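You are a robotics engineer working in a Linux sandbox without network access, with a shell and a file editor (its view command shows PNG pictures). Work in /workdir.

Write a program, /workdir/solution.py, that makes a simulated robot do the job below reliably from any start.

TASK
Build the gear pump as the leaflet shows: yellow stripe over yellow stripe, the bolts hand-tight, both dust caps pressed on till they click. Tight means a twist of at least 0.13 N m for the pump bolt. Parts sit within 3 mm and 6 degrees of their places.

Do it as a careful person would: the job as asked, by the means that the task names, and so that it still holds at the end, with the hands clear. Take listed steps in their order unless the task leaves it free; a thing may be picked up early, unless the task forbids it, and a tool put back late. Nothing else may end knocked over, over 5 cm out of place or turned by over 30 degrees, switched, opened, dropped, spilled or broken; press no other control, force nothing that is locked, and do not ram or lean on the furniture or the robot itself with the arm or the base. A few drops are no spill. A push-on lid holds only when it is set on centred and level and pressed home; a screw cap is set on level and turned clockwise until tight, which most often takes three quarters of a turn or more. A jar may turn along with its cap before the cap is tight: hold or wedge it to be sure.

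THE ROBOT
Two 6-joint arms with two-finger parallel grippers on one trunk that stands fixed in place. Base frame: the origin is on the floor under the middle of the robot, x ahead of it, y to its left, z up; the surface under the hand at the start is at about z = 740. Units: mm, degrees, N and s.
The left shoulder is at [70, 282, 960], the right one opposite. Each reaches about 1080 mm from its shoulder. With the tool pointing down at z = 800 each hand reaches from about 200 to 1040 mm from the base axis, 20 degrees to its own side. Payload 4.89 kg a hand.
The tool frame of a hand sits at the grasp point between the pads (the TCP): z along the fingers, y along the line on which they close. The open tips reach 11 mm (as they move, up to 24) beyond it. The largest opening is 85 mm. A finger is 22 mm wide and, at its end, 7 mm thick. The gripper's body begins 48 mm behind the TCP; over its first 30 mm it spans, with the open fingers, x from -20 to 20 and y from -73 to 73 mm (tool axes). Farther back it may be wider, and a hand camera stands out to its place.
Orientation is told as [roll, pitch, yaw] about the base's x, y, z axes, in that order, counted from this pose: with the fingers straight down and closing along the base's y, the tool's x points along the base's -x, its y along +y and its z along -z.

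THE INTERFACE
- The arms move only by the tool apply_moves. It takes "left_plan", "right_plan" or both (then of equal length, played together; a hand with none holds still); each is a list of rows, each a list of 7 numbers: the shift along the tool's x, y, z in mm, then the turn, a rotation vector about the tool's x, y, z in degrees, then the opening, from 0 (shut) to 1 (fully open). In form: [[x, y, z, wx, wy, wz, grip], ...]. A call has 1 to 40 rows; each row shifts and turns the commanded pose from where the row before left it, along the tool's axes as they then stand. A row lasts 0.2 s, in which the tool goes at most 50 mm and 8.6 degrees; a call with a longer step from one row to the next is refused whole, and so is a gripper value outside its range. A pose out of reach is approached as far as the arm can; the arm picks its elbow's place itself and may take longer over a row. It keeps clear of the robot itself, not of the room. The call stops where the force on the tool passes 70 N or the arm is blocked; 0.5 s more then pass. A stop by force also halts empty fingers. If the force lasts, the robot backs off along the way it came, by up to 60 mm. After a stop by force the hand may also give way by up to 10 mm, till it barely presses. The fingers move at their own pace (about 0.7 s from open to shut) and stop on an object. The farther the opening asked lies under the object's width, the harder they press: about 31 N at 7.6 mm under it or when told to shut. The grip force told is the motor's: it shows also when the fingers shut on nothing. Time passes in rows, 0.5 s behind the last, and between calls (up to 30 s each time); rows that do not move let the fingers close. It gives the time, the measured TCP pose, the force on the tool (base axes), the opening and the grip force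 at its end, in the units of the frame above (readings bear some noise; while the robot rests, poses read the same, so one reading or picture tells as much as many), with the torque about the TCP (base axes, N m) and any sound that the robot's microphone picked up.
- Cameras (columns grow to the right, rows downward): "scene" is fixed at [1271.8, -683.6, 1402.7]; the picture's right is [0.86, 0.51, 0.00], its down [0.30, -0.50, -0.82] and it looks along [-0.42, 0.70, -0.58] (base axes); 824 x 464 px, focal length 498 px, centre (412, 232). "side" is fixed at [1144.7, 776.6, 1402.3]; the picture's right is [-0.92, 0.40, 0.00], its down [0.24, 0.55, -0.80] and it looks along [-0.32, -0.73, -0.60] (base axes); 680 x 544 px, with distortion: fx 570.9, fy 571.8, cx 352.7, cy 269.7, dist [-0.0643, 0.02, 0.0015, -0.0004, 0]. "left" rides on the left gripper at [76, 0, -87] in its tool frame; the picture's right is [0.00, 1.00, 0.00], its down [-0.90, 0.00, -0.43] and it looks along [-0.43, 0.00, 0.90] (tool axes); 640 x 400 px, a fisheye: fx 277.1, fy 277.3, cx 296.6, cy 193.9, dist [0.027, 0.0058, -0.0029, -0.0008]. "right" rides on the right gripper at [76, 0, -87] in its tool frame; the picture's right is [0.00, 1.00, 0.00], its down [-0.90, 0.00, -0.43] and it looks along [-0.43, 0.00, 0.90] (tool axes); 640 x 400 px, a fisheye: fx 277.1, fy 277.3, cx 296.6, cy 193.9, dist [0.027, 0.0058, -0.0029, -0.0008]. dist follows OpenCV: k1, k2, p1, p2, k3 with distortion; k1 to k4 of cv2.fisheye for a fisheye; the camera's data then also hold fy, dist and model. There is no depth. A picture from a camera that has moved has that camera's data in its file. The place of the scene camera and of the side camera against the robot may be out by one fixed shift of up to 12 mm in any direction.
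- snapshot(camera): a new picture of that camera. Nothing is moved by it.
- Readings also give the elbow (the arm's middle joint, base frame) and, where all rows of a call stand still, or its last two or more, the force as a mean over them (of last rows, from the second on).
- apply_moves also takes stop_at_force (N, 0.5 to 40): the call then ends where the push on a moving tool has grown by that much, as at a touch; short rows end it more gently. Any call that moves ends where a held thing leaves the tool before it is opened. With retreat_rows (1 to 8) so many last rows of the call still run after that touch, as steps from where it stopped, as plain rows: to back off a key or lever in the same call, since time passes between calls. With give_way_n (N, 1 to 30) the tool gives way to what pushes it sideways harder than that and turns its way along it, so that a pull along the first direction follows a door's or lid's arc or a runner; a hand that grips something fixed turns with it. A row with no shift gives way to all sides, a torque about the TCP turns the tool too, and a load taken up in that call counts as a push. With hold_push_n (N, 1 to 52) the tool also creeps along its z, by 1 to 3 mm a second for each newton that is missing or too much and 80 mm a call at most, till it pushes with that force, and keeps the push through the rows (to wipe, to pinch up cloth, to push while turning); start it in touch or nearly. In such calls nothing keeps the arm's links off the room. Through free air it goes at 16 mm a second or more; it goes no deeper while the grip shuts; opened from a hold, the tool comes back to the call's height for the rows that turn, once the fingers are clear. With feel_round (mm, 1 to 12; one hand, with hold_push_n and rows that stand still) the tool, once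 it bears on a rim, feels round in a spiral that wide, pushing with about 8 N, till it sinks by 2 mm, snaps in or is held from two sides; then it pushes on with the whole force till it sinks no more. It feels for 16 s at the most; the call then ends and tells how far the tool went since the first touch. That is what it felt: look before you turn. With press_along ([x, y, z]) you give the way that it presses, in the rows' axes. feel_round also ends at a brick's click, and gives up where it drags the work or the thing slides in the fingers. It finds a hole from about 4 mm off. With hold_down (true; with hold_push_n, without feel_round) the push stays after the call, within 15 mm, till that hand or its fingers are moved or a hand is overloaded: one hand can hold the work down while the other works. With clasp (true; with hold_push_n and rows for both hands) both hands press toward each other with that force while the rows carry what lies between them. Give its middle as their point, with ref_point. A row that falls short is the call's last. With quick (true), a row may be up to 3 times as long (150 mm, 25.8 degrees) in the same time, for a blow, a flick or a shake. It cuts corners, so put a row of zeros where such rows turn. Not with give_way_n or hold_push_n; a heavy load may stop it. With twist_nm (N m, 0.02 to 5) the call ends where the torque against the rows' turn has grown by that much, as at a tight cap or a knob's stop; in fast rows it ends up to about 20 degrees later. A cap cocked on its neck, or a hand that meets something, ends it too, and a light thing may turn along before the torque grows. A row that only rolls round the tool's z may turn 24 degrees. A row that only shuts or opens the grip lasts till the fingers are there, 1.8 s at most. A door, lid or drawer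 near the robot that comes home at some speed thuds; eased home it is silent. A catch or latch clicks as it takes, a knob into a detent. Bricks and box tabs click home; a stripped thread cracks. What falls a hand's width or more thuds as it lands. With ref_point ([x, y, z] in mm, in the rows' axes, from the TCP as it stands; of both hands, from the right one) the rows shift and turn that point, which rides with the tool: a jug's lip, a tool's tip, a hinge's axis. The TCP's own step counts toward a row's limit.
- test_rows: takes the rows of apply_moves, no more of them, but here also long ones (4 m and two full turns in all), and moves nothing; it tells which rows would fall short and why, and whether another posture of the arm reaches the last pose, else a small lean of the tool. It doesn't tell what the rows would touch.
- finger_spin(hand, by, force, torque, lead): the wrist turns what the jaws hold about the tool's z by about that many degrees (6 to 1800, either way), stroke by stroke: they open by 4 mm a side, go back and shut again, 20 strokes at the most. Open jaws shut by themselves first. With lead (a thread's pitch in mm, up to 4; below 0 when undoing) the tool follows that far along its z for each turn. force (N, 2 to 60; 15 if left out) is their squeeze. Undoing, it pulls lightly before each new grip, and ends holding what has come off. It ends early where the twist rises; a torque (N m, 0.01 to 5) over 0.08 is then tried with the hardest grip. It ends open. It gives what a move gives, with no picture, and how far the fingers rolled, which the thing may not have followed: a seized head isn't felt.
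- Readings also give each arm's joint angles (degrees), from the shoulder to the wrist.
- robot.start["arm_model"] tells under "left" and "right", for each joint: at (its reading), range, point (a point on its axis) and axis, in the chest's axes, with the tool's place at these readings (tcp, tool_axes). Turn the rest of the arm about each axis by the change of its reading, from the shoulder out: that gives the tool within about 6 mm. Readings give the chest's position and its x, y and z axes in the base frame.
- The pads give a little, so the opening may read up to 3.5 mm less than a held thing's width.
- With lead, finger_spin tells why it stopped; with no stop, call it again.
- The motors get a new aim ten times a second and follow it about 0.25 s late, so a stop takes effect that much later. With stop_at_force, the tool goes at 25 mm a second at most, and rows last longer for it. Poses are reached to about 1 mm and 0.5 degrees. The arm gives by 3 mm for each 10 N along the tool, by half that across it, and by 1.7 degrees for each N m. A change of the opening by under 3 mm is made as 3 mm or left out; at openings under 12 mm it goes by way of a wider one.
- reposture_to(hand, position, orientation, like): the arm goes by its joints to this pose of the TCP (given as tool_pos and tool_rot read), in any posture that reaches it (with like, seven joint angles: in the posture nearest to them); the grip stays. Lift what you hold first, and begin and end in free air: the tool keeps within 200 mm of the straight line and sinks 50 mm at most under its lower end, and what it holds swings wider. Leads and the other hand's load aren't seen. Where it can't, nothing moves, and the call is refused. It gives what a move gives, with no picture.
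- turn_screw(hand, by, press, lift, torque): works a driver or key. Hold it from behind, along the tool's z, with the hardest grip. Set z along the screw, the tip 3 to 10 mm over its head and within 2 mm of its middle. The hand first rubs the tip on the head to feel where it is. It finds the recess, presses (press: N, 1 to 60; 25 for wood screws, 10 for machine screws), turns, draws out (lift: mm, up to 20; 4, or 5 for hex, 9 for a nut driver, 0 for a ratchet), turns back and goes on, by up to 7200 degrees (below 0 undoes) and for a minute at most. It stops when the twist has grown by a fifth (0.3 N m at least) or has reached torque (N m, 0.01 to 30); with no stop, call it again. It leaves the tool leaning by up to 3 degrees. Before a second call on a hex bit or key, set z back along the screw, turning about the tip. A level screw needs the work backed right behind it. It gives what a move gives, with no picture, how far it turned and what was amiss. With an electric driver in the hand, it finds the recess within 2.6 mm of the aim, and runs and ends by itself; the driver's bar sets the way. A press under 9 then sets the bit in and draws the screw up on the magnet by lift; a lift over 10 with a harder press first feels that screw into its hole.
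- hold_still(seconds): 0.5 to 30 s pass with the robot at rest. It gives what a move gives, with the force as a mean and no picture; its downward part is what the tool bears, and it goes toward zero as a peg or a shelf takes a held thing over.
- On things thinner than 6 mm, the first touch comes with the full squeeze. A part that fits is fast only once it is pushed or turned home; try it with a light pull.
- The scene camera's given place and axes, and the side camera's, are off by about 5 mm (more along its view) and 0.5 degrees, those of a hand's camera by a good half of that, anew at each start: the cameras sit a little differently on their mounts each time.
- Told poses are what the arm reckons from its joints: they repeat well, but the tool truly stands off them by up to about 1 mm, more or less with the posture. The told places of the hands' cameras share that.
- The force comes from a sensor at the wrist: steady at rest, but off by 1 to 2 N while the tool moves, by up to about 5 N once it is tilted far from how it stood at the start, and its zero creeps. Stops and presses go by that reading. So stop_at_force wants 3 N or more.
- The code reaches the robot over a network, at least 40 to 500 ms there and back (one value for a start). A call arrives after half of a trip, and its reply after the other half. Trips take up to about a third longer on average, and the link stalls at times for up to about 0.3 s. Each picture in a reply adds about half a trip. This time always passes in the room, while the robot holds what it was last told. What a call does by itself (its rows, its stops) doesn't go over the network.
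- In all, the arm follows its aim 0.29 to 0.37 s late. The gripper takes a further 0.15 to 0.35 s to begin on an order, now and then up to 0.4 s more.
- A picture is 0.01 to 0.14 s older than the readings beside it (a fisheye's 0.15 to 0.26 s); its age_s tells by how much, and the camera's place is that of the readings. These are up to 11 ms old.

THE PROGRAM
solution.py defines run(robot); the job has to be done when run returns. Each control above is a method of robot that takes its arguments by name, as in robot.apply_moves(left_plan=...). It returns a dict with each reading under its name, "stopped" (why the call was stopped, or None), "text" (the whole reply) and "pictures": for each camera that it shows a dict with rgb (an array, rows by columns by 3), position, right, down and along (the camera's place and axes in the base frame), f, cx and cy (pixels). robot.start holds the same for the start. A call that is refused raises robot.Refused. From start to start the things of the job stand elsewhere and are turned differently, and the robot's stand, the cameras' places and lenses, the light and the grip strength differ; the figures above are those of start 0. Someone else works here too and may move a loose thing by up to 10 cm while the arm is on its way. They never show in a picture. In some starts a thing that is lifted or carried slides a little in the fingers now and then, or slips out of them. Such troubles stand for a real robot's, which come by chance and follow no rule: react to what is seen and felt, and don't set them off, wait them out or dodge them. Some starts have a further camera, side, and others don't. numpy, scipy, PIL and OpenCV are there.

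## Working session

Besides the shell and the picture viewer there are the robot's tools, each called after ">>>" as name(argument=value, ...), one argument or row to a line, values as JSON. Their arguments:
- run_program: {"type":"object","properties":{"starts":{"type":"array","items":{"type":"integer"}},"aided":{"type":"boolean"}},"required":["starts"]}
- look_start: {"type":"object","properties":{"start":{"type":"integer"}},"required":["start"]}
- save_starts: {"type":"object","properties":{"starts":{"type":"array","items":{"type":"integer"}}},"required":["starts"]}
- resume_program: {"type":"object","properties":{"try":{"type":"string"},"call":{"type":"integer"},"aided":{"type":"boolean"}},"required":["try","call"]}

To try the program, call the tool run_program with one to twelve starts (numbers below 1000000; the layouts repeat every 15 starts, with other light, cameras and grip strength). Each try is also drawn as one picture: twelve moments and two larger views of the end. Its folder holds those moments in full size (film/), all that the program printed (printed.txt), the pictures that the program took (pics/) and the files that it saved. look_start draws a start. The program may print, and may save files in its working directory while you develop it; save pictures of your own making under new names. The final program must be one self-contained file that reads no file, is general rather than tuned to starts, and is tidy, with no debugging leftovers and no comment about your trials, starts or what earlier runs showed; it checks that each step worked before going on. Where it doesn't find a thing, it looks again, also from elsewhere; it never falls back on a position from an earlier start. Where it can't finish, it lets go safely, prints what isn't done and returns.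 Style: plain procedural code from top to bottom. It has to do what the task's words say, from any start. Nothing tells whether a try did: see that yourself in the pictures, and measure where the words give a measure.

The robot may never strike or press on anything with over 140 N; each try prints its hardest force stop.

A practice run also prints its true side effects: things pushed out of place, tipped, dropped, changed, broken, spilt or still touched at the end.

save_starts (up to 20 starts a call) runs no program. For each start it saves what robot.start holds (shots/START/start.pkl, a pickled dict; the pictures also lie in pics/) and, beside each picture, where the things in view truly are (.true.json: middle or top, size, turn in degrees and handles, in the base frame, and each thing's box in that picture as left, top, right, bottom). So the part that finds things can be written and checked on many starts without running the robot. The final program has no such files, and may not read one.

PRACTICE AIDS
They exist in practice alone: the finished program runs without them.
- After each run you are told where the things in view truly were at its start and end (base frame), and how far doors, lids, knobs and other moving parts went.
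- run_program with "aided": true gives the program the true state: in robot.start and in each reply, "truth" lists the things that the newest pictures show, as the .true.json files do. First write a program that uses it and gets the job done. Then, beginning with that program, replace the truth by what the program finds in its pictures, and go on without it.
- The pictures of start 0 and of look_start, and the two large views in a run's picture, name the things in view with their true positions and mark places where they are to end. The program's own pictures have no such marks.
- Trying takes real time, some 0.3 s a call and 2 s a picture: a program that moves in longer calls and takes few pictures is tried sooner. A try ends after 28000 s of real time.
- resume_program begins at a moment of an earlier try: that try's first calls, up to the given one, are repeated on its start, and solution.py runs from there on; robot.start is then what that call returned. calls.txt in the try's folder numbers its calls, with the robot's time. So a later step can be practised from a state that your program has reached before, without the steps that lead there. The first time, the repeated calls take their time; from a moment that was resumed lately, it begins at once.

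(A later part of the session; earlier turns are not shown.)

>>> run_program(
  starts=[215,216,217,218,219,220,221,222,223,224,225,226],
  aided=false,
)

```text
start 215: the program ran to its end; ended at 1967 s after 685 calls; force stops 0; side effects: none; picture: runs/059_start215/film.png
truly, at the start (base frame, mm): bronze bushing middle [707.0, 182.0, 750.0], turned -150.0 degrees; bronze bushing middle [719.0, 229.0, 750.0], turned 76.0 degrees; bronze bushing middle [1045.0, 178.0, 750.0], turned 108.0 degrees; bronze bushing middle [888.0, 295.0, 750.0], turned 32.0 degrees; dowel pin middle [950.0, 281.0, 799.0], turned -90.0 degrees; dowel pin middle [950.0, 241.0, 799.0], turned -90.0 degrees; drive gear middle [762.0, 292.0, 790.0], turned -165.0 degrees; idler gear middle [950.0, 331.0, 813.0], turned -90.0 degrees; wear plate middle [862.0, 390.0, 753.0], turned -90.0 degrees; gear housing middle [827.0, -92.0, 751.0], turned 36.0 degrees; pump cover middle [1119.0, -302.0, 761.0], turned -157.0 degrees; blue dust cap middle [664.0, -93.0, 749.0], turned -21.0 degrees; red dust cap middle [848.0, -196.0, 749.0], turned -21.0 degrees; pump bolt middle [841.0, 196.0, 752.0], turned 142.0 degrees; pump bolt middle [924.0, 164.0, 747.0], turned 49.0 degrees; pump bolt middle [706.0, -5.0, 748.0], turned 59.0 degrees
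truly, at the end (base frame, mm): bronze bushing middle [840.0, 115.0, 800.0], turned -129.0 degrees; bronze bushing middle [840.0, 84.0, 800.0], turned -41.0 degrees; bronze bushing middle [840.0, 84.0, 842.0], turned 12.0 degrees; bronze bushing middle [841.0, 115.0, 842.0], turned -58.0 degrees; dowel pin middle [840.0, 54.0, 815.0], turned -91.0 degrees; dowel pin middle [840.0, 146.0, 815.0], turned -97.0 degrees; drive gear middle [840.0, 116.0, 804.0], turned -143.0 degrees; idler gear middle [840.0, 84.0, 823.0], turned -123.0 degrees; wear plate middle [841.0, 99.0, 806.0], turned -90.0 degrees; gear housing middle [840.0, 100.0, 821.0], turned -91.0 degrees; pump cover middle [841.0, 99.0, 854.0], turned -90.0 degrees; blue dust cap middle [856.0, 99.0, 870.0], turned 15.0 degrees; red dust cap middle [826.0, 99.0, 870.0], turned -141.0 degrees; pump bolt middle [821.0, 58.0, 834.0], turned -151.0 degrees; pump bolt middle [859.0, 142.0, 834.0], turned 9.0 degrees; pump bolt middle [859.0, 58.0, 834.0], turned -97.0 degrees
Trouble: the bushing has left the fingers
Trouble: the arm fell short
The pump is built.

start 216: the program ran to its end; ended at 1906 s after 665 calls; force stops 0; side effects: none; picture: runs/059_start216/film.png
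truly, at the start (base frame, mm): bronze bushing middle [611.0, -270.0, 750.0], turned 121.0 degrees; bronze bushing middle [935.0, -238.0, 750.0], turned -169.0 degrees; bronze bushing middle [686.0, -256.0, 750.0], turned -173.0 degrees; bronze bushing middle [742.0, -68.0, 750.0], turned -171.0 degrees; dowel pin middle [750.0, -181.0, 799.0], turned 90.0 degrees; dowel pin middle [750.0, -141.0, 799.0], turned 90.0 degrees; drive gear middle [698.0, -149.0, 790.0], turned 71.0 degrees; idler gear middle [750.0, -231.0, 813.0], turned 90.0 degrees; wear plate middle [838.0, -290.0, 753.0], turned 90.0 degrees; gear housing middle [1053.0, -93.0, 751.0], turned -27.0 degrees; pump cover middle [865.0, 383.0, 761.0], turned 80.0 degrees; blue dust cap middle [732.0, -24.0, 749.0], turned 123.0 degrees; red dust cap middle [716.0, 240.0, 749.0], turned -109.0 degrees; pump bolt middle [940.0, 97.0, 747.0], turned -156.0 degrees; pump bolt middle [686.0, 50.0, 747.0], turned 169.0 degrees; pump bolt middle [1025.0, 252.0, 747.0], turned 53.0 degrees
truly, at the end (base frame, mm): bronze bushing middle [860.0, -15.0, 800.0], turned 67.0 degrees; bronze bushing middle [860.0, 15.0, 842.0], turned -154.0 degrees; bronze bushing middle [860.0, -15.0, 842.0], turned -91.0 degrees; bronze bushing middle [860.0, 15.0, 800.0], turned 4.0 degrees; dowel pin middle [860.0, 46.0, 815.0], turned 82.0 degrees; dowel pin middle [860.0, -46.0, 815.0], turned -89.0 degrees; drive gear middle [860.0, -15.0, 804.0], turned 17.0 degrees; idler gear middle [860.0, 15.0, 823.0], turned 71.0 degrees; wear plate middle [860.0, 0.0, 806.0], turned 90.0 degrees; gear housing middle [860.0, 0.0, 821.0], turned 90.0 degrees; pump cover middle [860.0, 1.0, 854.0], turned 90.0 degrees; blue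 dust cap middle [845.0, 0.0, 870.0], turned 153.0 degrees; red dust cap middle [875.0, 1.0, 870.0], turned 26.0 degrees; pump bolt middle [841.0, -42.0, 834.0], turned -148.0 degrees; pump bolt middle [879.0, -42.0, 834.0], turned -86.0 degrees; pump bolt middle [841.0, 42.0, 834.0], turned 156.0 degrees
The pump is built.

start 217: the program ran to its end; ended at 2326 s after 796 calls; force stops 0; side effects: none; picture: runs/059_start217/film.png
truly, at the start (base frame, mm): bronze bushing middle [658.0, -216.0, 750.0], turned -32.0 degrees; bronze bushing middle [752.0, -165.0, 750.0], turned -18.0 degrees; bronze bushing middle [691.0, -162.0, 750.0], turned 4.0 degrees; bronze bushing middle [863.0, -234.0, 750.0], turned 175.0 degrees; dowel pin middle [750.0, -281.0, 799.0], turned 90.0 degrees; dowel pin middle [750.0, -241.0, 799.0], turned 90.0 degrees; drive gear middle [917.0, -184.0, 790.0], turned 29.0 degrees; idler gear middle [750.0, -331.0, 813.0], turned 90.0 degrees; wear plate middle [838.0, -389.0, 753.0], turned 86.0 degrees; gear housing middle [981.0, 1.0, 751.0], turned 139.0 degrees; pump cover middle [903.0, 193.0, 761.0], turned -59.0 degrees; blue dust cap middle [925.0, 100.0, 749.0], turned -111.0 degrees; red dust cap middle [688.0, 150.0, 749.0], turned -18.0 degrees; pump bolt middle [938.0, -268.0, 747.0], turned -5.0 degrees; pump bolt middle [782.0, -60.0, 747.0], turned 124.0 degrees; pump bolt middle [689.0, -66.0, 747.0], turned 57.0 degrees
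truly, at the end (base frame, mm): bronze bushing middle [860.0, -85.0, 842.0], turned -100.0 degrees; bronze bushing middle [860.0, -85.0, 800.0], turned -158.0 degrees; bronze bushing middle [860.0, -115.0, 800.0], turned 34.0 degrees; bronze bushing middle [859.0, -115.0, 842.0], turned -159.0 degrees; dowel pin middle [860.0, -54.0, 815.0], turned 66.0 degrees; dowel pin middle [860.0, -146.0, 815.0], turned 88.0 degrees; drive gear middle [860.0, -115.0, 804.0], turned 48.0 degrees; idler gear middle [859.0, -85.0, 823.0], turned 82.0 degrees; wear plate middle [860.0, -100.0, 806.0], turned 90.0 degrees; gear housing middle [860.0, -99.0, 821.0], turned 90.0 degrees; pump cover middle [860.0, -100.0, 854.0], turned 91.0 degrees; blue dust cap middle [845.0, -101.0, 870.0], turned -5.0 degrees; red dust cap middle [875.0, -100.0, 870.0], turned -17.0 degrees; pump bolt middle [879.0, -58.0, 834.0], turned 93.0 degrees; pump bolt middle [841.0, -142.0, 834.0], turned -147.0 degrees; pump bolt middle [879.0, -142.0, 834.0], turned -86.0 degrees
Trouble: the dowel has left the fingers
Trouble: the bolt has left the fingers
The pump is built.

start 218: the program ran to its end; ended at 1919 s after 712 calls; force stops 0; side effects: none; picture: runs/059_start218/film.png
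truly, at the start (base frame, mm): bronze bushing middle [791.0, -153.0, 750.0], turned 46.0 degrees; bronze bushing middle [689.0, -204.0, 750.0], turned -35.0 degrees; bronze bushing middle [1005.0, -158.0, 750.0], turned -70.0 degrees; bronze bushing middle [604.0, -339.0, 750.0], turned -23.0 degrees; dowel pin middle [750.0, -281.0, 799.0], turned 90.0 degrees; dowel pin middle [750.0, -241.0, 799.0], turned 90.0 degrees; drive gear middle [894.0, -250.0, 790.0], turned -96.0 degrees; idler gear middle [750.0, -331.0, 813.0], turned 90.0 degrees; wear plate middle [838.0, -390.0, 753.0], turned 90.0 degrees; gear housing middle [1008.0, -71.0, 751.0], turned 153.0 degrees; pump cover middle [806.0, 303.0, 761.0], turned 132.0 degrees; blue dust cap middle [879.0, 49.0, 749.0], turned 152.0 degrees; red dust cap middle [719.0, 215.0, 749.0], turned -154.0 degrees; pump bolt middle [768.0, -102.0, 747.0], turned -95.0 degrees; pump bolt middle [876.0, 104.0, 747.0], turned 60.0 degrees; pump bolt middle [705.0, 30.0, 747.0], turned 152.0 degrees
truly, at the end (base frame, mm): bronze bushing middle [860.0, -84.0, 842.0], turned 136.0 degrees; bronze bushing middle [860.0, -115.0, 842.0], turned 85.0 degrees; bronze bushing middle [860.0, -115.0, 800.0], turned -5.0 degrees; bronze bushing middle [860.0, -84.0, 800.0], turned -21.0 degrees; dowel pin middle [860.0, -54.0, 815.0], turned -90.0 degrees; dowel pin middle [860.0, -146.0, 815.0], turned 91.0 degrees; drive gear middle [860.0, -115.0, 804.0], turned -89.0 degrees; idler gear middle [860.0, -85.0, 823.0], turned 74.0 degrees; wear plate middle [860.0, -100.0, 806.0], turned 90.0 degrees; gear housing middle [861.0, -100.0, 821.0], turned 90.0 degrees; pump cover middle [861.0, -99.0, 854.0], turned 90.0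 degrees; blue dust cap middle [846.0, -99.0, 870.0], turned -88.0 degrees; red dust cap middle [876.0, -99.0, 870.0], turned -134.0 degrees; pump bolt middle [879.0, -58.0, 834.0], turned 84.0 degrees; pump bolt middle [841.0, -58.0, 834.0], turned 95.0 degrees; pump bolt middle [879.0, -142.0, 834.0], turned -90.0 degrees
The pump is built.

start 219: the program ran to its end; ended at 1953 s after 673 calls; force stops 0; side effects: none; picture: runs/059_start219/film.png
truly, at the start (base frame, mm): bronze bushing middle [844.0, -91.0, 750.0], turned -172.0 degrees; bronze bushing middle [983.0, -18.0, 750.0], turned 48.0 degrees; bronze bushing middle [599.0, -189.0, 750.0], turned -130.0 degrees; bronze bushing middle [908.0, -103.0, 750.0], turned 59.0 degrees; dowel pin middle [750.0, -131.0, 799.0], turned 90.0 degrees; dowel pin middle [750.0, -91.0, 799.0], turned 90.0 degrees; drive gear middle [851.0, -337.0, 790.0], turned 85.0 degrees; idler gear middle [750.0, -181.0, 813.0], turned 90.0 degrees; wear plate middle [836.0, -232.0, 753.0], turned 94.0 degrees; gear housing middle [986.0, 205.0, 751.0], turned 129.0 degrees; pump cover middle [868.0, 247.0, 761.0], turned -80.0 degrees; blue dust cap middle [699.0, 167.0, 749.0], turned 44.0 degrees; red dust cap middle [707.0, 255.0, 749.0], turned 23.0 degrees; pump bolt middle [878.0, 350.0, 747.0], turned 96.0 degrees; pump bolt middle [681.0, 354.0, 747.0], turned 122.0 degrees; pump bolt middle [994.0, 418.0, 747.0], turned 51.0 degrees
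truly, at the end (base frame, mm): bronze bushing middle [860.0, 65.0, 800.0], turned 157.0 degrees; bronze bushing middle [860.0, 65.0, 842.0], turned 77.0 degrees; bronze bushing middle [860.0, 35.0, 800.0], turned 170.0 degrees; bronze bushing middle [860.0, 35.0, 842.0], turned 68.0 degrees; dowel pin middle [860.0, 96.0, 815.0], turned 87.0 degrees; dowel pin middle [860.0, 4.0, 815.0], turned 97.0 degrees; drive gear middle [860.0, 35.0, 804.0], turned 94.0 degrees; idler gear middle [860.0, 65.0, 823.0], turned 102.0 degrees; wear plate middle [860.0, 51.0, 806.0], turned 90.0 degrees; gear housing middle [860.0, 51.0, 821.0], turned 90.0 degrees; pump cover middle [860.0, 50.0, 854.0], turned 90.0 degrees; blue dust cap middle [845.0, 50.0, 870.0], turned -122.0 degrees; red dust cap middle [875.0, 50.0, 870.0], turned -112.0 degrees; pump bolt middle [879.0, 92.0, 834.0], turned 60.0 degrees; pump bolt middle [841.0, 8.0, 834.0], turned 178.0 degrees; pump bolt middle [879.0, 8.0, 834.0], turned 156.0 degrees
Trouble: the bolt has left the fingers
The pump is built.

start 220: the program ran to its end; ended at 1821 s after 635 calls; force stops 0; side effects: none; picture: runs/059_start220/film.png
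truly, at the start (base frame, mm): bronze bushing middle [587.0, 274.0, 750.0], turned -6.0 degrees; bronze bushing middle [964.0, 185.0, 750.0], turned 91.0 degrees; bronze bushing middle [844.0, 269.0, 750.0], turned 71.0 degrees; bronze bushing middle [646.0, 171.0, 750.0], turned 153.0 degrees; dowel pin middle [950.0, 281.0, 799.0], turned -90.0 degrees; dowel pin middle [950.0, 241.0, 799.0], turned -90.0 degrees; drive gear middle [744.0, 237.0, 790.0], turned -23.0 degrees; idler gear middle [950.0, 331.0, 813.0], turned -90.0 degrees; wear plate middle [862.0, 390.0, 753.0], turned -90.0 degrees; gear housing middle [651.0, -37.0, 751.0], turned 53.0 degrees; pump cover middle [775.0, -218.0, 761.0], turned -36.0 degrees; blue dust cap middle [982.0, 82.0, 749.0], turned -76.0 degrees; red dust cap middle [802.0, -108.0, 749.0], turned 0.0 degrees; pump bolt middle [1015.0, -122.0, 747.0], turned 96.0 degrees; pump bolt middle [1017.0, -361.0, 747.0], turned -73.0 degrees; pump bolt middle [894.0, -244.0, 747.0], turned 40.0 degrees
truly, at the end (base frame, mm): bronze bushing middle [840.0, 115.0, 800.0], turned 34.0 degrees; bronze bushing middle [840.0, 85.0, 842.0], turned -52.0 degrees; bronze bushing middle [839.0, 116.0, 842.0], turned 80.0 degrees; bronze bushing middle [840.0, 84.0, 800.0], turned -144.0 degrees; dowel pin middle [840.0, 54.0, 815.0], turned -99.0 degrees; dowel pin middle [840.0, 146.0, 815.0], turned -132.0 degrees; drive gear middle [840.0, 116.0, 804.0], turned 1.0 degrees; idler gear middle [840.0, 85.0, 823.0], turned -123.0 degrees; wear plate middle [841.0, 100.0, 806.0], turned -90.0 degrees; gear housing middle [840.0, 100.0, 821.0], turned 91.0 degrees; pump cover middle [840.0, 101.0, 854.0], turned -90.0 degrees; blue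 dust cap middle [855.0, 101.0, 870.0], turned 13.0 degrees; red dust cap middle [825.0, 101.0, 870.0], turned 113.0 degrees; pump bolt middle [859.0, 142.0, 834.0], turned 26.0 degrees; pump bolt middle [859.0, 58.0, 834.0], turned -117.0 degrees; pump bolt middle [821.0, 142.0, 834.0], turned 121.0 degrees
The pump is built.

start 221: the program ran to its end; ended at 2377 s after 876 calls; force stops 0; side effects: none; picture: runs/059_start221/film.png
truly, at the start (base frame, mm): bronze bushing middle [905.0, -125.0, 750.0], turned 75.0 degrees; bronze bushing middle [770.0, -17.0, 750.0], turned -22.0 degrees; bronze bushing middle [1035.0, -103.0, 750.0], turned 11.0 degrees; bronze bushing middle [665.0, -67.0, 750.0], turned 13.0 degrees; dowel pin middle [750.0, -181.0, 799.0], turned 90.0 degrees; dowel pin middle [750.0, -141.0, 799.0], turned 90.0 degrees; drive gear middle [845.0, -155.0, 790.0], turned 92.0 degrees; idler gear middle [750.0, -231.0, 813.0], turned 90.0 degrees; wear plate middle [835.0, -294.0, 753.0], turned 90.0 degrees; gear housing middle [969.0, 223.0, 751.0], turned 80.0 degrees; pump cover middle [1032.0, 42.0, 761.0], turned 93.0 degrees; blue dust cap middle [833.0, 158.0, 749.0], turned -52.0 degrees; red dust cap middle [896.0, 271.0, 749.0], turned -100.0 degrees; pump bolt middle [996.0, 442.0, 747.0], turned 115.0 degrees; pump bolt middle [727.0, 190.0, 747.0], turned 136.0 degrees; pump bolt middle [686.0, 219.0, 747.0], turned 175.0 degrees
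truly, at the end (base frame, mm): bronze bushing middle [860.0, 16.0, 842.0], turned 81.0 degrees; bronze bushing middle [860.0, 16.0, 800.0], turned 73.0 degrees; bronze bushing middle [860.0, -15.0, 800.0], turned -52.0 degrees; bronze bushing middle [860.0, -15.0, 842.0], turned 107.0 degrees; dowel pin middle [860.0, 46.0, 815.0], turned -93.0 degrees; dowel pin middle [860.0, -46.0, 815.0], turned -90.0 degrees; drive gear middle [861.0, -15.0, 804.0], turned -152.0 degrees; idler gear middle [860.0, 16.0, 823.0], turned 65.0 degrees; wear plate middle [860.0, 0.0, 806.0], turned 90.0 degrees; gear housing middle [860.0, 1.0, 821.0], turned 91.0 degrees; pump cover middle [860.0, 0.0, 854.0], turned 90.0 degrees; blue dust cap middle [845.0, 0.0, 870.0], turned -52.0 degrees; red dust cap middle [875.0, 0.0, 870.0], turned -62.0 degrees; pump bolt middle [879.0, -42.0, 834.0], turned 115.0 degrees; pump bolt middle [841.0, -42.0, 834.0], turned -92.0 degrees; pump bolt middle [841.0, 42.0, 834.0], turned 129.0 degrees
Trouble: the drive gear has left the fingers
Trouble: the cover has left the fingers
Trouble: the cover has left the fingers
Trouble: the bolt has left the fingers
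The pump is built.

start 222: the program ran to its end; ended at 2363 s after 853 calls; force stops 0; side effects: none; picture: runs/059_start222/film.png
truly, at the start (base frame, mm): bronze bushing middle [728.0, -366.0, 750.0], turned -90.0 degrees; bronze bushing middle [983.0, -103.0, 750.0], turned -145.0 degrees; bronze bushing middle [991.0, 40.0, 750.0], turned -176.0 degrees; bronze bushing middle [857.0, -157.0, 750.0], turned 113.0 degrees; dowel pin middle [750.0, -181.0, 799.0], turned 90.0 degrees; dowel pin middle [750.0, -141.0, 799.0], turned 90.0 degrees; drive gear middle [748.0, -65.0, 790.0], turned 69.0 degrees; idler gear middle [750.0, -231.0, 813.0], turned 90.0 degrees; wear plate middle [839.0, -285.0, 753.0], turned 84.0 degrees; gear housing middle [908.0, 124.0, 751.0], turned -179.0 degrees; pump cover middle [1002.0, 324.0, 761.0], turned 88.0 degrees; blue dust cap middle [769.0, 48.0, 749.0], turned -141.0 degrees; red dust cap middle [886.0, 198.0, 749.0], turned 91.0 degrees; pump bolt middle [737.0, 317.0, 747.0], turned -147.0 degrees; pump bolt middle [721.0, 19.0, 747.0], turned 156.0 degrees; pump bolt middle [701.0, 182.0, 747.0], turned 154.0 degrees
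truly, at the end (base frame, mm): bronze bushing middle [860.0, -15.0, 800.0], turned 97.0 degrees; bronze bushing middle [860.0, -15.0, 842.0], turned -101.0 degrees; bronze bushing middle [860.0, 15.0, 842.0], turned 125.0 degrees; bronze bushing middle [860.0, 15.0, 800.0], turned 97.0 degrees; dowel pin middle [860.0, 46.0, 815.0], turned -79.0 degrees; dowel pin middle [860.0, -46.0, 815.0], turned -106.0 degrees; drive gear middle [860.0, -15.0, 804.0], turned 56.0 degrees; idler gear middle [860.0, 16.0, 823.0], turned 66.0 degrees; wear plate middle [860.0, 1.0, 806.0], turned 90.0 degrees; gear housing middle [860.0, 0.0, 821.0], turned 90.0 degrees; pump cover middle [860.0, 1.0, 854.0], turned 91.0 degrees; blue dust cap middle [845.0, 0.0, 870.0], turned 170.0 degrees; red dust cap middle [875.0, 1.0, 870.0], turned 129.0 degrees; pump bolt middle [841.0, 42.0, 834.0], turned 98.0 degrees; pump bolt middle [879.0, -42.0, 834.0], turned -89.0 degrees; pump bolt middle [841.0, -42.0, 834.0], turned -154.0 degrees
Trouble: the bushing has left the fingers
Trouble: the bolt has left the fingers
Trouble: the blue cap has left the fingers
The pump is built.

start 223: the program ran to its end; ended at 1835 s after 636 calls; force stops 0; side effects: none; picture: runs/059_start223/film.png
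truly, at the start (base frame, mm): bronze bushing middle [774.0, 321.0, 750.0], turned -161.0 degrees; bronze bushing middle [810.0, 244.0, 750.0], turned -59.0 degrees; bronze bushing middle [753.0, 212.0, 750.0], turned 160.0 degrees; bronze bushing middle [706.0, 128.0, 750.0], turned -166.0 degrees; dowel pin middle [950.0, 281.0, 799.0], turned -90.0 degrees; dowel pin middle [950.0, 241.0, 799.0], turned -90.0 degrees; drive gear middle [626.0, 166.0, 790.0], turned 102.0 degrees; idler gear middle [950.0, 331.0, 813.0], turned -90.0 degrees; wear plate middle [864.0, 398.0, 753.0], turned -93.0 degrees; gear housing middle [663.0, 5.0, 751.0], turned 95.0 degrees; pump cover middle [1025.0, -333.0, 761.0], turned -94.0 degrees; blue dust cap middle [735.0, 1.0, 749.0], turned 97.0 degrees; red dust cap middle [759.0, -364.0, 749.0], turned -133.0 degrees; pump bolt middle [822.0, -127.0, 747.0], turned -55.0 degrees; pump bolt middle [829.0, -50.0, 747.0], turned -97.0 degrees; pump bolt middle [864.0, -381.0, 747.0], turned -77.0 degrees
truly, at the end (base frame, mm): bronze bushing middle [840.0, 85.0, 800.0], turned -129.0 degrees; bronze bushing middle [840.0, 86.0, 842.0], turned -21.0 degrees; bronze bushing middle [840.0, 116.0, 842.0], turned -110.0 degrees; bronze bushing middle [840.0, 116.0, 800.0], turned 170.0 degrees; dowel pin middle [840.0, 54.0, 815.0], turned -128.0 degrees; dowel pin middle [840.0, 146.0, 815.0], turned -86.0 degrees; drive gear middle [840.0, 116.0, 804.0], turned 147.0 degrees; idler gear middle [840.0, 85.0, 823.0], turned -125.0 degrees; wear plate middle [840.0, 100.0, 806.0], turned -90.0 degrees; gear housing middle [840.0, 100.0, 821.0], turned -90.0 degrees; pump cover middle [841.0, 100.0, 854.0], turned -90.0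 degrees; blue dust cap middle [856.0, 100.0, 870.0], turned 127.0 degrees; red dust cap middle [826.0, 100.0, 870.0], turned 107.0 degrees; pump bolt middle [859.0, 58.0, 834.0], turned -87.0 degrees; pump bolt middle [859.0, 142.0, 834.0], turned 63.0 degrees; pump bolt middle [821.0, 58.0, 834.0], turned 179.0 degrees
The pump is built.

start 224: the program ran to its end; ended at 1827 s after 700 calls; force stops 0; side effects: none; picture: runs/059_start224/film.png
truly, at the start (base frame, mm): bronze bushing middle [722.0, 186.0, 750.0], turned 81.0 degrees; bronze bushing middle [940.0, -194.0, 750.0], turned 92.0 degrees; bronze bushing middle [1045.0, -240.0, 750.0], turned 49.0 degrees; bronze bushing middle [871.0, -196.0, 750.0], turned 132.0 degrees; dowel pin middle [750.0, -181.0, 799.0], turned 90.0 degrees; dowel pin middle [750.0, -141.0, 799.0], turned 90.0 degrees; drive gear middle [746.0, -33.0, 790.0], turned 177.0 degrees; idler gear middle [750.0, -231.0, 813.0], turned 90.0 degrees; wear plate middle [838.0, -290.0, 753.0], turned 90.0 degrees; gear housing middle [941.0, 151.0, 751.0], turned -51.0 degrees; pump cover middle [995.0, 290.0, 761.0], turned -68.0 degrees; blue dust cap middle [823.0, 239.0, 749.0], turned 74.0 degrees; red dust cap middle [699.0, 129.0, 749.0], turned -31.0 degrees; pump bolt middle [691.0, 355.0, 747.0], turned -48.0 degrees; pump bolt middle [684.0, 54.0, 747.0], turned -135.0 degrees; pump bolt middle [1007.0, 28.0, 747.0], turned 82.0 degrees
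truly, at the end (base frame, mm): bronze bushing middle [860.0, -16.0, 842.0], turned -1.0 degrees; bronze bushing middle [860.0, 15.0, 800.0], turned 116.0 degrees; bronze bushing middle [860.0, -15.0, 800.0], turned 51.0 degrees; bronze bushing middle [860.0, 15.0, 842.0], turned -138.0 degrees; dowel pin middle [860.0, 46.0, 815.0], turned -97.0 degrees; dowel pin middle [860.0, -46.0, 815.0], turned -91.0 degrees; drive gear middle [860.0, -15.0, 804.0], turned 164.0 degrees; idler gear middle [859.0, 15.0, 823.0], turned 71.0 degrees; wear plate middle [860.0, 0.0, 806.0], turned 90.0 degrees; gear housing middle [860.0, -1.0, 821.0], turned -90.0 degrees; pump cover middle [860.0, 0.0, 854.0], turned 90.0 degrees; blue dust cap middle [845.0, 0.0, 870.0], turned -83.0 degrees; red dust cap middle [875.0, 0.0, 870.0], turned -54.0 degrees; pump bolt middle [841.0, 42.0, 834.0], turned 155.0 degrees; pump bolt middle [879.0, 42.0, 834.0], turned 94.0 degrees; pump bolt middle [879.0, -42.0, 834.0], turned 117.0 degrees
The pump is built.

start 225: the program ran to its end; ended at 1834 s after 619 calls; force stops 0; side effects: none; picture: runs/059_start225/film.png
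truly, at the start (base frame, mm): bronze bushing middle [739.0, -76.0, 750.0], turned -115.0 degrees; bronze bushing middle [863.0, -404.0, 750.0], turned 4.0 degrees; bronze bushing middle [977.0, -185.0, 750.0], turned 53.0 degrees; bronze bushing middle [686.0, -258.0, 750.0], turned 57.0 degrees; dowel pin middle [750.0, -181.0, 799.0], turned 90.0 degrees; dowel pin middle [750.0, -141.0, 799.0], turned 90.0 degrees; drive gear middle [740.0, 52.0, 790.0], turned 132.0 degrees; idler gear middle [750.0, -231.0, 813.0], turned 90.0 degrees; wear plate middle [841.0, -288.0, 753.0], turned 89.0 degrees; gear housing middle [950.0, 172.0, 751.0], turned 123.0 degrees; pump cover middle [940.0, 342.0, 761.0], turned 95.0 degrees; blue dust cap middle [628.0, 307.0, 749.0], turned -109.0 degrees; red dust cap middle [758.0, -11.0, 749.0], turned -148.0 degrees; pump bolt middle [680.0, 207.0, 747.0], turned -177.0 degrees; pump bolt middle [852.0, 314.0, 747.0], turned -1.0 degrees; pump bolt middle [971.0, 54.0, 747.0], turned -9.0 degrees
truly, at the end (base frame, mm): bronze bushing middle [860.0, -15.0, 800.0], turned 36.0 degrees; bronze bushing middle [860.0, 15.0, 800.0], turned 17.0 degrees; bronze bushing middle [859.0, 15.0, 842.0], turned 83.0 degrees; bronze bushing middle [860.0, -15.0, 842.0], turned 141.0 degrees; dowel pin middle [860.0, 46.0, 815.0], turned -89.0 degrees; dowel pin middle [860.0, -46.0, 815.0], turned -90.0 degrees; drive gear middle [860.0, -15.0, 804.0], turned 123.0 degrees; idler gear middle [859.0, 15.0, 823.0], turned 78.0 degrees; wear plate middle [860.0, 1.0, 806.0], turned 90.0 degrees; gear housing middle [860.0, 0.0, 821.0], turned 90.0 degrees; pump cover middle [860.0, 0.0, 854.0], turned 90.0 degrees; blue dust cap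 middle [845.0, 0.0, 870.0], turned 49.0 degrees; red dust cap middle [875.0, 0.0, 870.0], turned -124.0 degrees; pump bolt middle [879.0, -42.0, 834.0], turned -83.0 degrees; pump bolt middle [879.0, 42.0, 834.0], turned 62.0 degrees; pump bolt middle [841.0, -42.0, 834.0], turned -148.0 degrees
The pump is built.

start 226: the program ran to its end; ended at 2728 s after 1091 calls; force stops 0; side effects: none; picture: runs/059_start226/film.png
truly, at the start (base frame, mm): bronze bushing middle [714.0, -25.0, 750.0], turned -63.0 degrees; bronze bushing middle [675.0, -264.0, 750.0], turned -144.0 degrees; bronze bushing middle [971.0, -20.0, 750.0], turned 151.0 degrees; bronze bushing middle [669.0, -82.0, 750.0], turned -86.0 degrees; dowel pin middle [750.0, -181.0, 799.0], turned 90.0 degrees; dowel pin middle [750.0, -141.0, 799.0], turned 90.0 degrees; drive gear middle [911.0, -225.0, 790.0], turned -85.0 degrees; idler gear middle [750.0, -231.0, 813.0], turned 90.0 degrees; wear plate middle [838.0, -290.0, 753.0], turned 90.0 degrees; gear housing middle [1087.0, 161.0, 751.0], turned -118.0 degrees; pump cover middle [963.0, 398.0, 761.0], turned 0.0 degrees; blue dust cap middle [702.0, 229.0, 749.0], turned 68.0 degrees; red dust cap middle [678.0, 186.0, 749.0], turned -62.0 degrees; pump bolt middle [794.0, -45.0, 747.0], turned -177.0 degrees; pump bolt middle [995.0, 43.0, 747.0], turned 132.0 degrees; pump bolt middle [647.0, 271.0, 747.0], turned 156.0 degrees
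truly, at the end (base frame, mm): bronze bushing middle [860.0, 16.0, 800.0], turned -109.0 degrees; bronze bushing middle [860.0, -16.0, 842.0], turned 127.0 degrees; bronze bushing middle [860.0, -15.0, 800.0], turned -172.0 degrees; bronze bushing middle [860.0, 15.0, 842.0], turned -168.0 degrees; dowel pin middle [860.0, 46.0, 815.0], turned -98.0 degrees; dowel pin middle [860.0, -46.0, 815.0], turned -90.0 degrees; drive gear middle [860.0, -16.0, 804.0], turned -90.0 degrees; idler gear middle [860.0, 15.0, 823.0], turned 68.0 degrees; wear plate middle [860.0, 1.0, 806.0], turned 90.0 degrees; gear housing middle [860.0, 0.0, 821.0], turned 90.0 degrees; pump cover middle [861.0, -1.0, 854.0], turned 90.0 degrees; blue dust cap middle [846.0, -1.0, 870.0], turned 84.0 degrees; red dust cap middle [876.0, -1.0, 870.0], turned -40.0 degrees; pump bolt middle [841.0, 42.0, 834.0], turned 89.0 degrees; pump bolt middle [879.0, -42.0, 834.0], turned 120.0 degrees; pump bolt middle [841.0, -42.0, 834.0], turned 23.0 degrees
Trouble: the drive gear has left the fingers
Trouble: the drive gear does not go in
Trouble: the drive gear has left the fingers
Trouble: the bolt has left the fingers
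The pump is built.
```

```bash
cd /workdir && cmp solution.py old/solution_059.py && echo same && python -m py_compile solution.py && timeout 120 python tools/ends.py 059; ls -la view/ends.png
```

```text
same
-rw-r--r-- 1 agent agent 1245869 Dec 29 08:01 view/ends.png
```

View /workdir/view/ends.png

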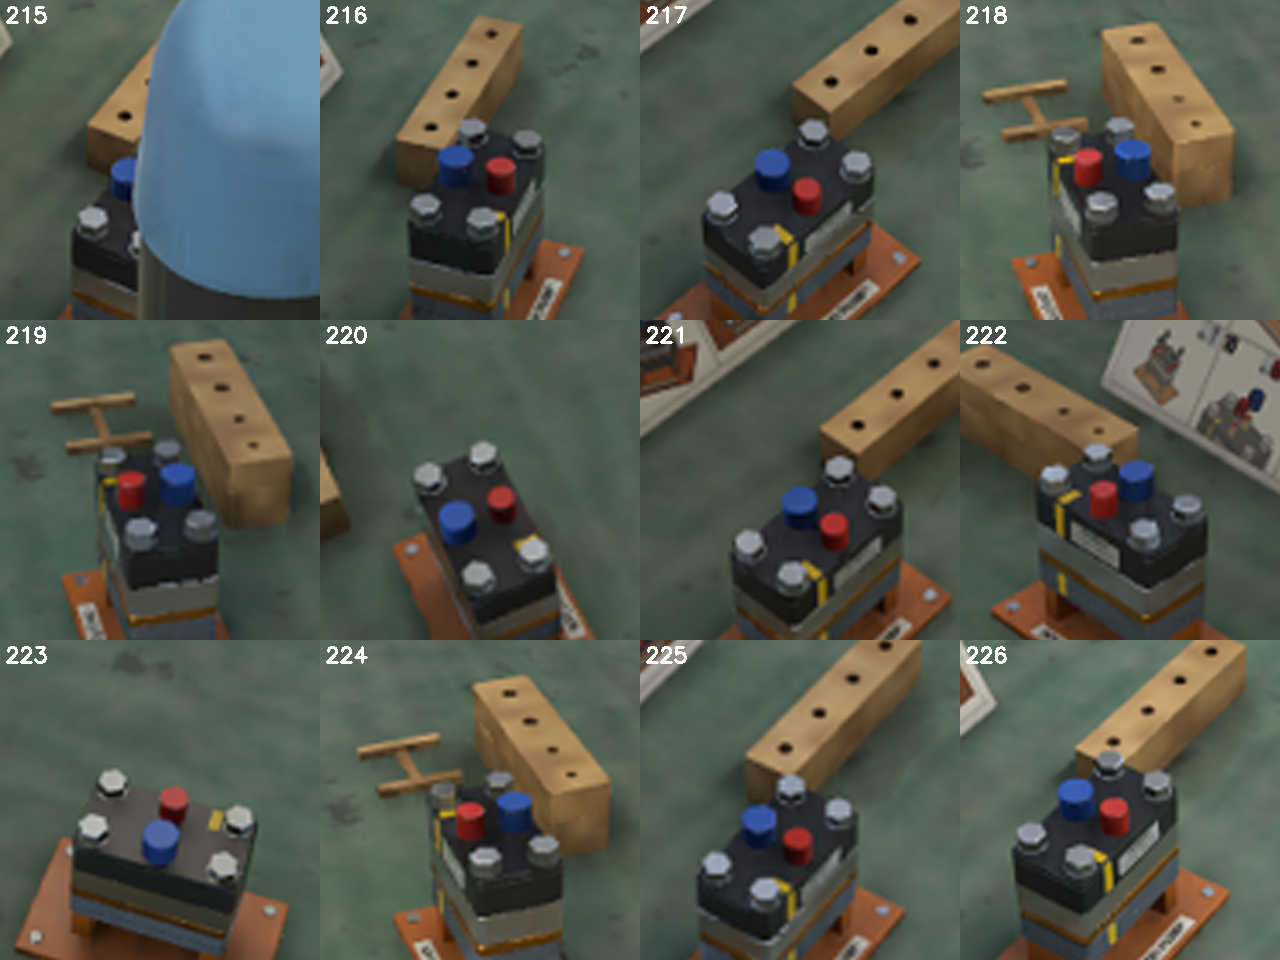

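```bash
cd /workdir && cat tools/ends.py; ls; grep -n "open(\|imwrite\|imread\|pickle\|truth" solution.py | head
```

```text
"""python tools/ends.py RUN: the pump in each try's last scene picture and last hand picture"""
import sys, glob, json, cv2, numpy as np, re
run = sys.argv[1]
tiles = []
for d in sorted(glob.glob('/workdir/runs/%s_*' % run)):
    last = sorted(glob.glob(d + '/film/*.png'))[-1]
    im = cv2.imread(last)
    cam = json.load(open(glob.glob(d + '/pics/000_scene.json')[0]))
    lay = int(re.search(r'start(\d+)', d).group(1)) % 15
    y0 = {3: 100, 7: -100, 8: -100, 9: 50, 2: -100, 5: 100, 10: 100, 13: 100}.get(lay, 0)
    x0 = 840 if lay in (2, 4, 5, 10, 13) else 860
    p = np.array([x0, y0, 830]) - cam['position']
    s = im.shape[1] / cv2.imread(d + '/pics/000_scene.png').shape[1]
    u = s * (cam['cx'] + cam['f'] * (p @ cam['right']) / (p @ cam['along'])); v = s * (cam['cy'] + cam['f'] * (p @ cam['down']) / (p @ cam['along']))
    r = s * cam['f'] * 105 / (p @ cam['along'])
    M = np.array([[160 / r, 0, 160 - u * 160 / r], [0, 160 / r, 160 - v * 160 / r]])
    t = cv2.warpAffine(im, M, (320, 320), flags=cv2.INTER_CUBIC)
    cv2.putText(t, d.split('start')[-1], (5, 22), 0, 0.7, (255, 255, 255), 2)
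    tiles.append(t)
while len(tiles) % 4: tiles.append(0 * tiles[0])
cv2.imwrite('/workdir/view/ends.png', np.vstack([np.hstack(tiles[i:i + 4]) for i in range(0, len(tiles), 4)]))
__pycache__
build.py
data
dev.json
dry
old
pics
runs
shots
solution.py
src
src_027
src_030
src_031
src_032
src_034
src_036
src_043
src_044
src_050
src_052
src_053
src_055
src_059
start0
tools
view
```

```bash
cd /workdir && d=$(ls -d runs/059_*start215); echo $d; ls $d; ls $d/film | tail -5; ls $d/pics | tail -8; tail -25 $d/printed.txt
```

```text
runs/059_start215
calls.txt
film
film.png
pics
printed.txt
solution.py
07_847s.png
08_1111s.png
09_1342s.png
10_1677s.png
11_1967s.png
722_left.json
722_left.png
725_left.json
725_left.png
729_left.json
729_left.png
733_left.json
733_left.png
Trouble: the bushing has left the fingers
Trouble: the arm fell short
The pump is built.
```

View /workdir/runs/059_start215/film.png

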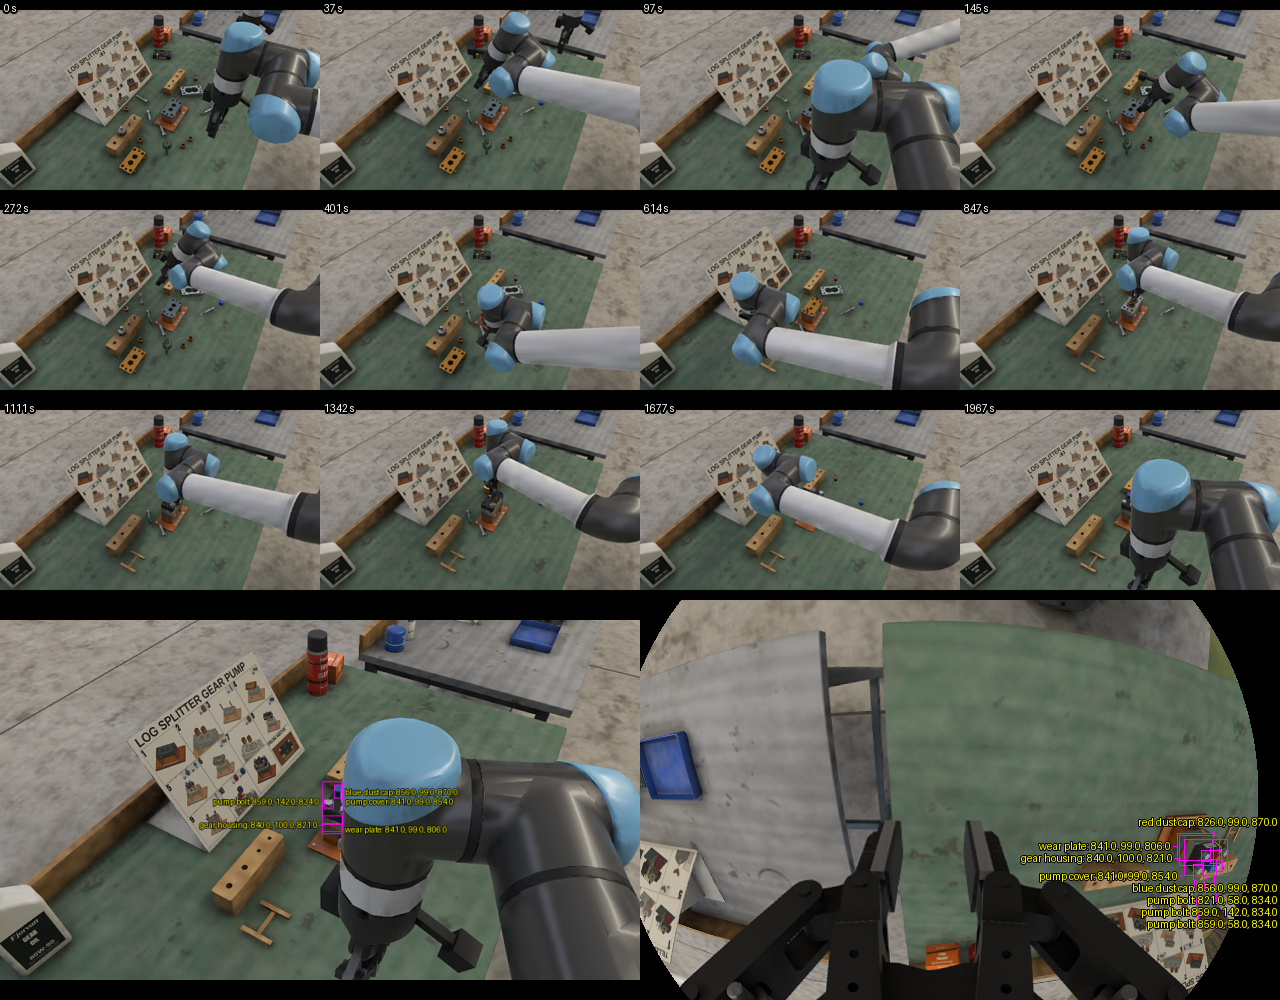

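View /workdir/runs/059_start215/pics/733_left.png

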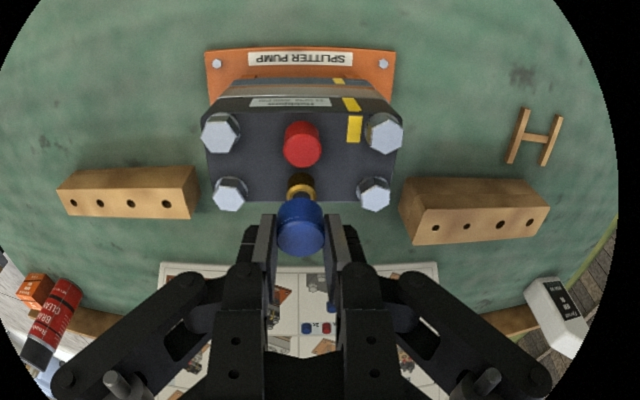

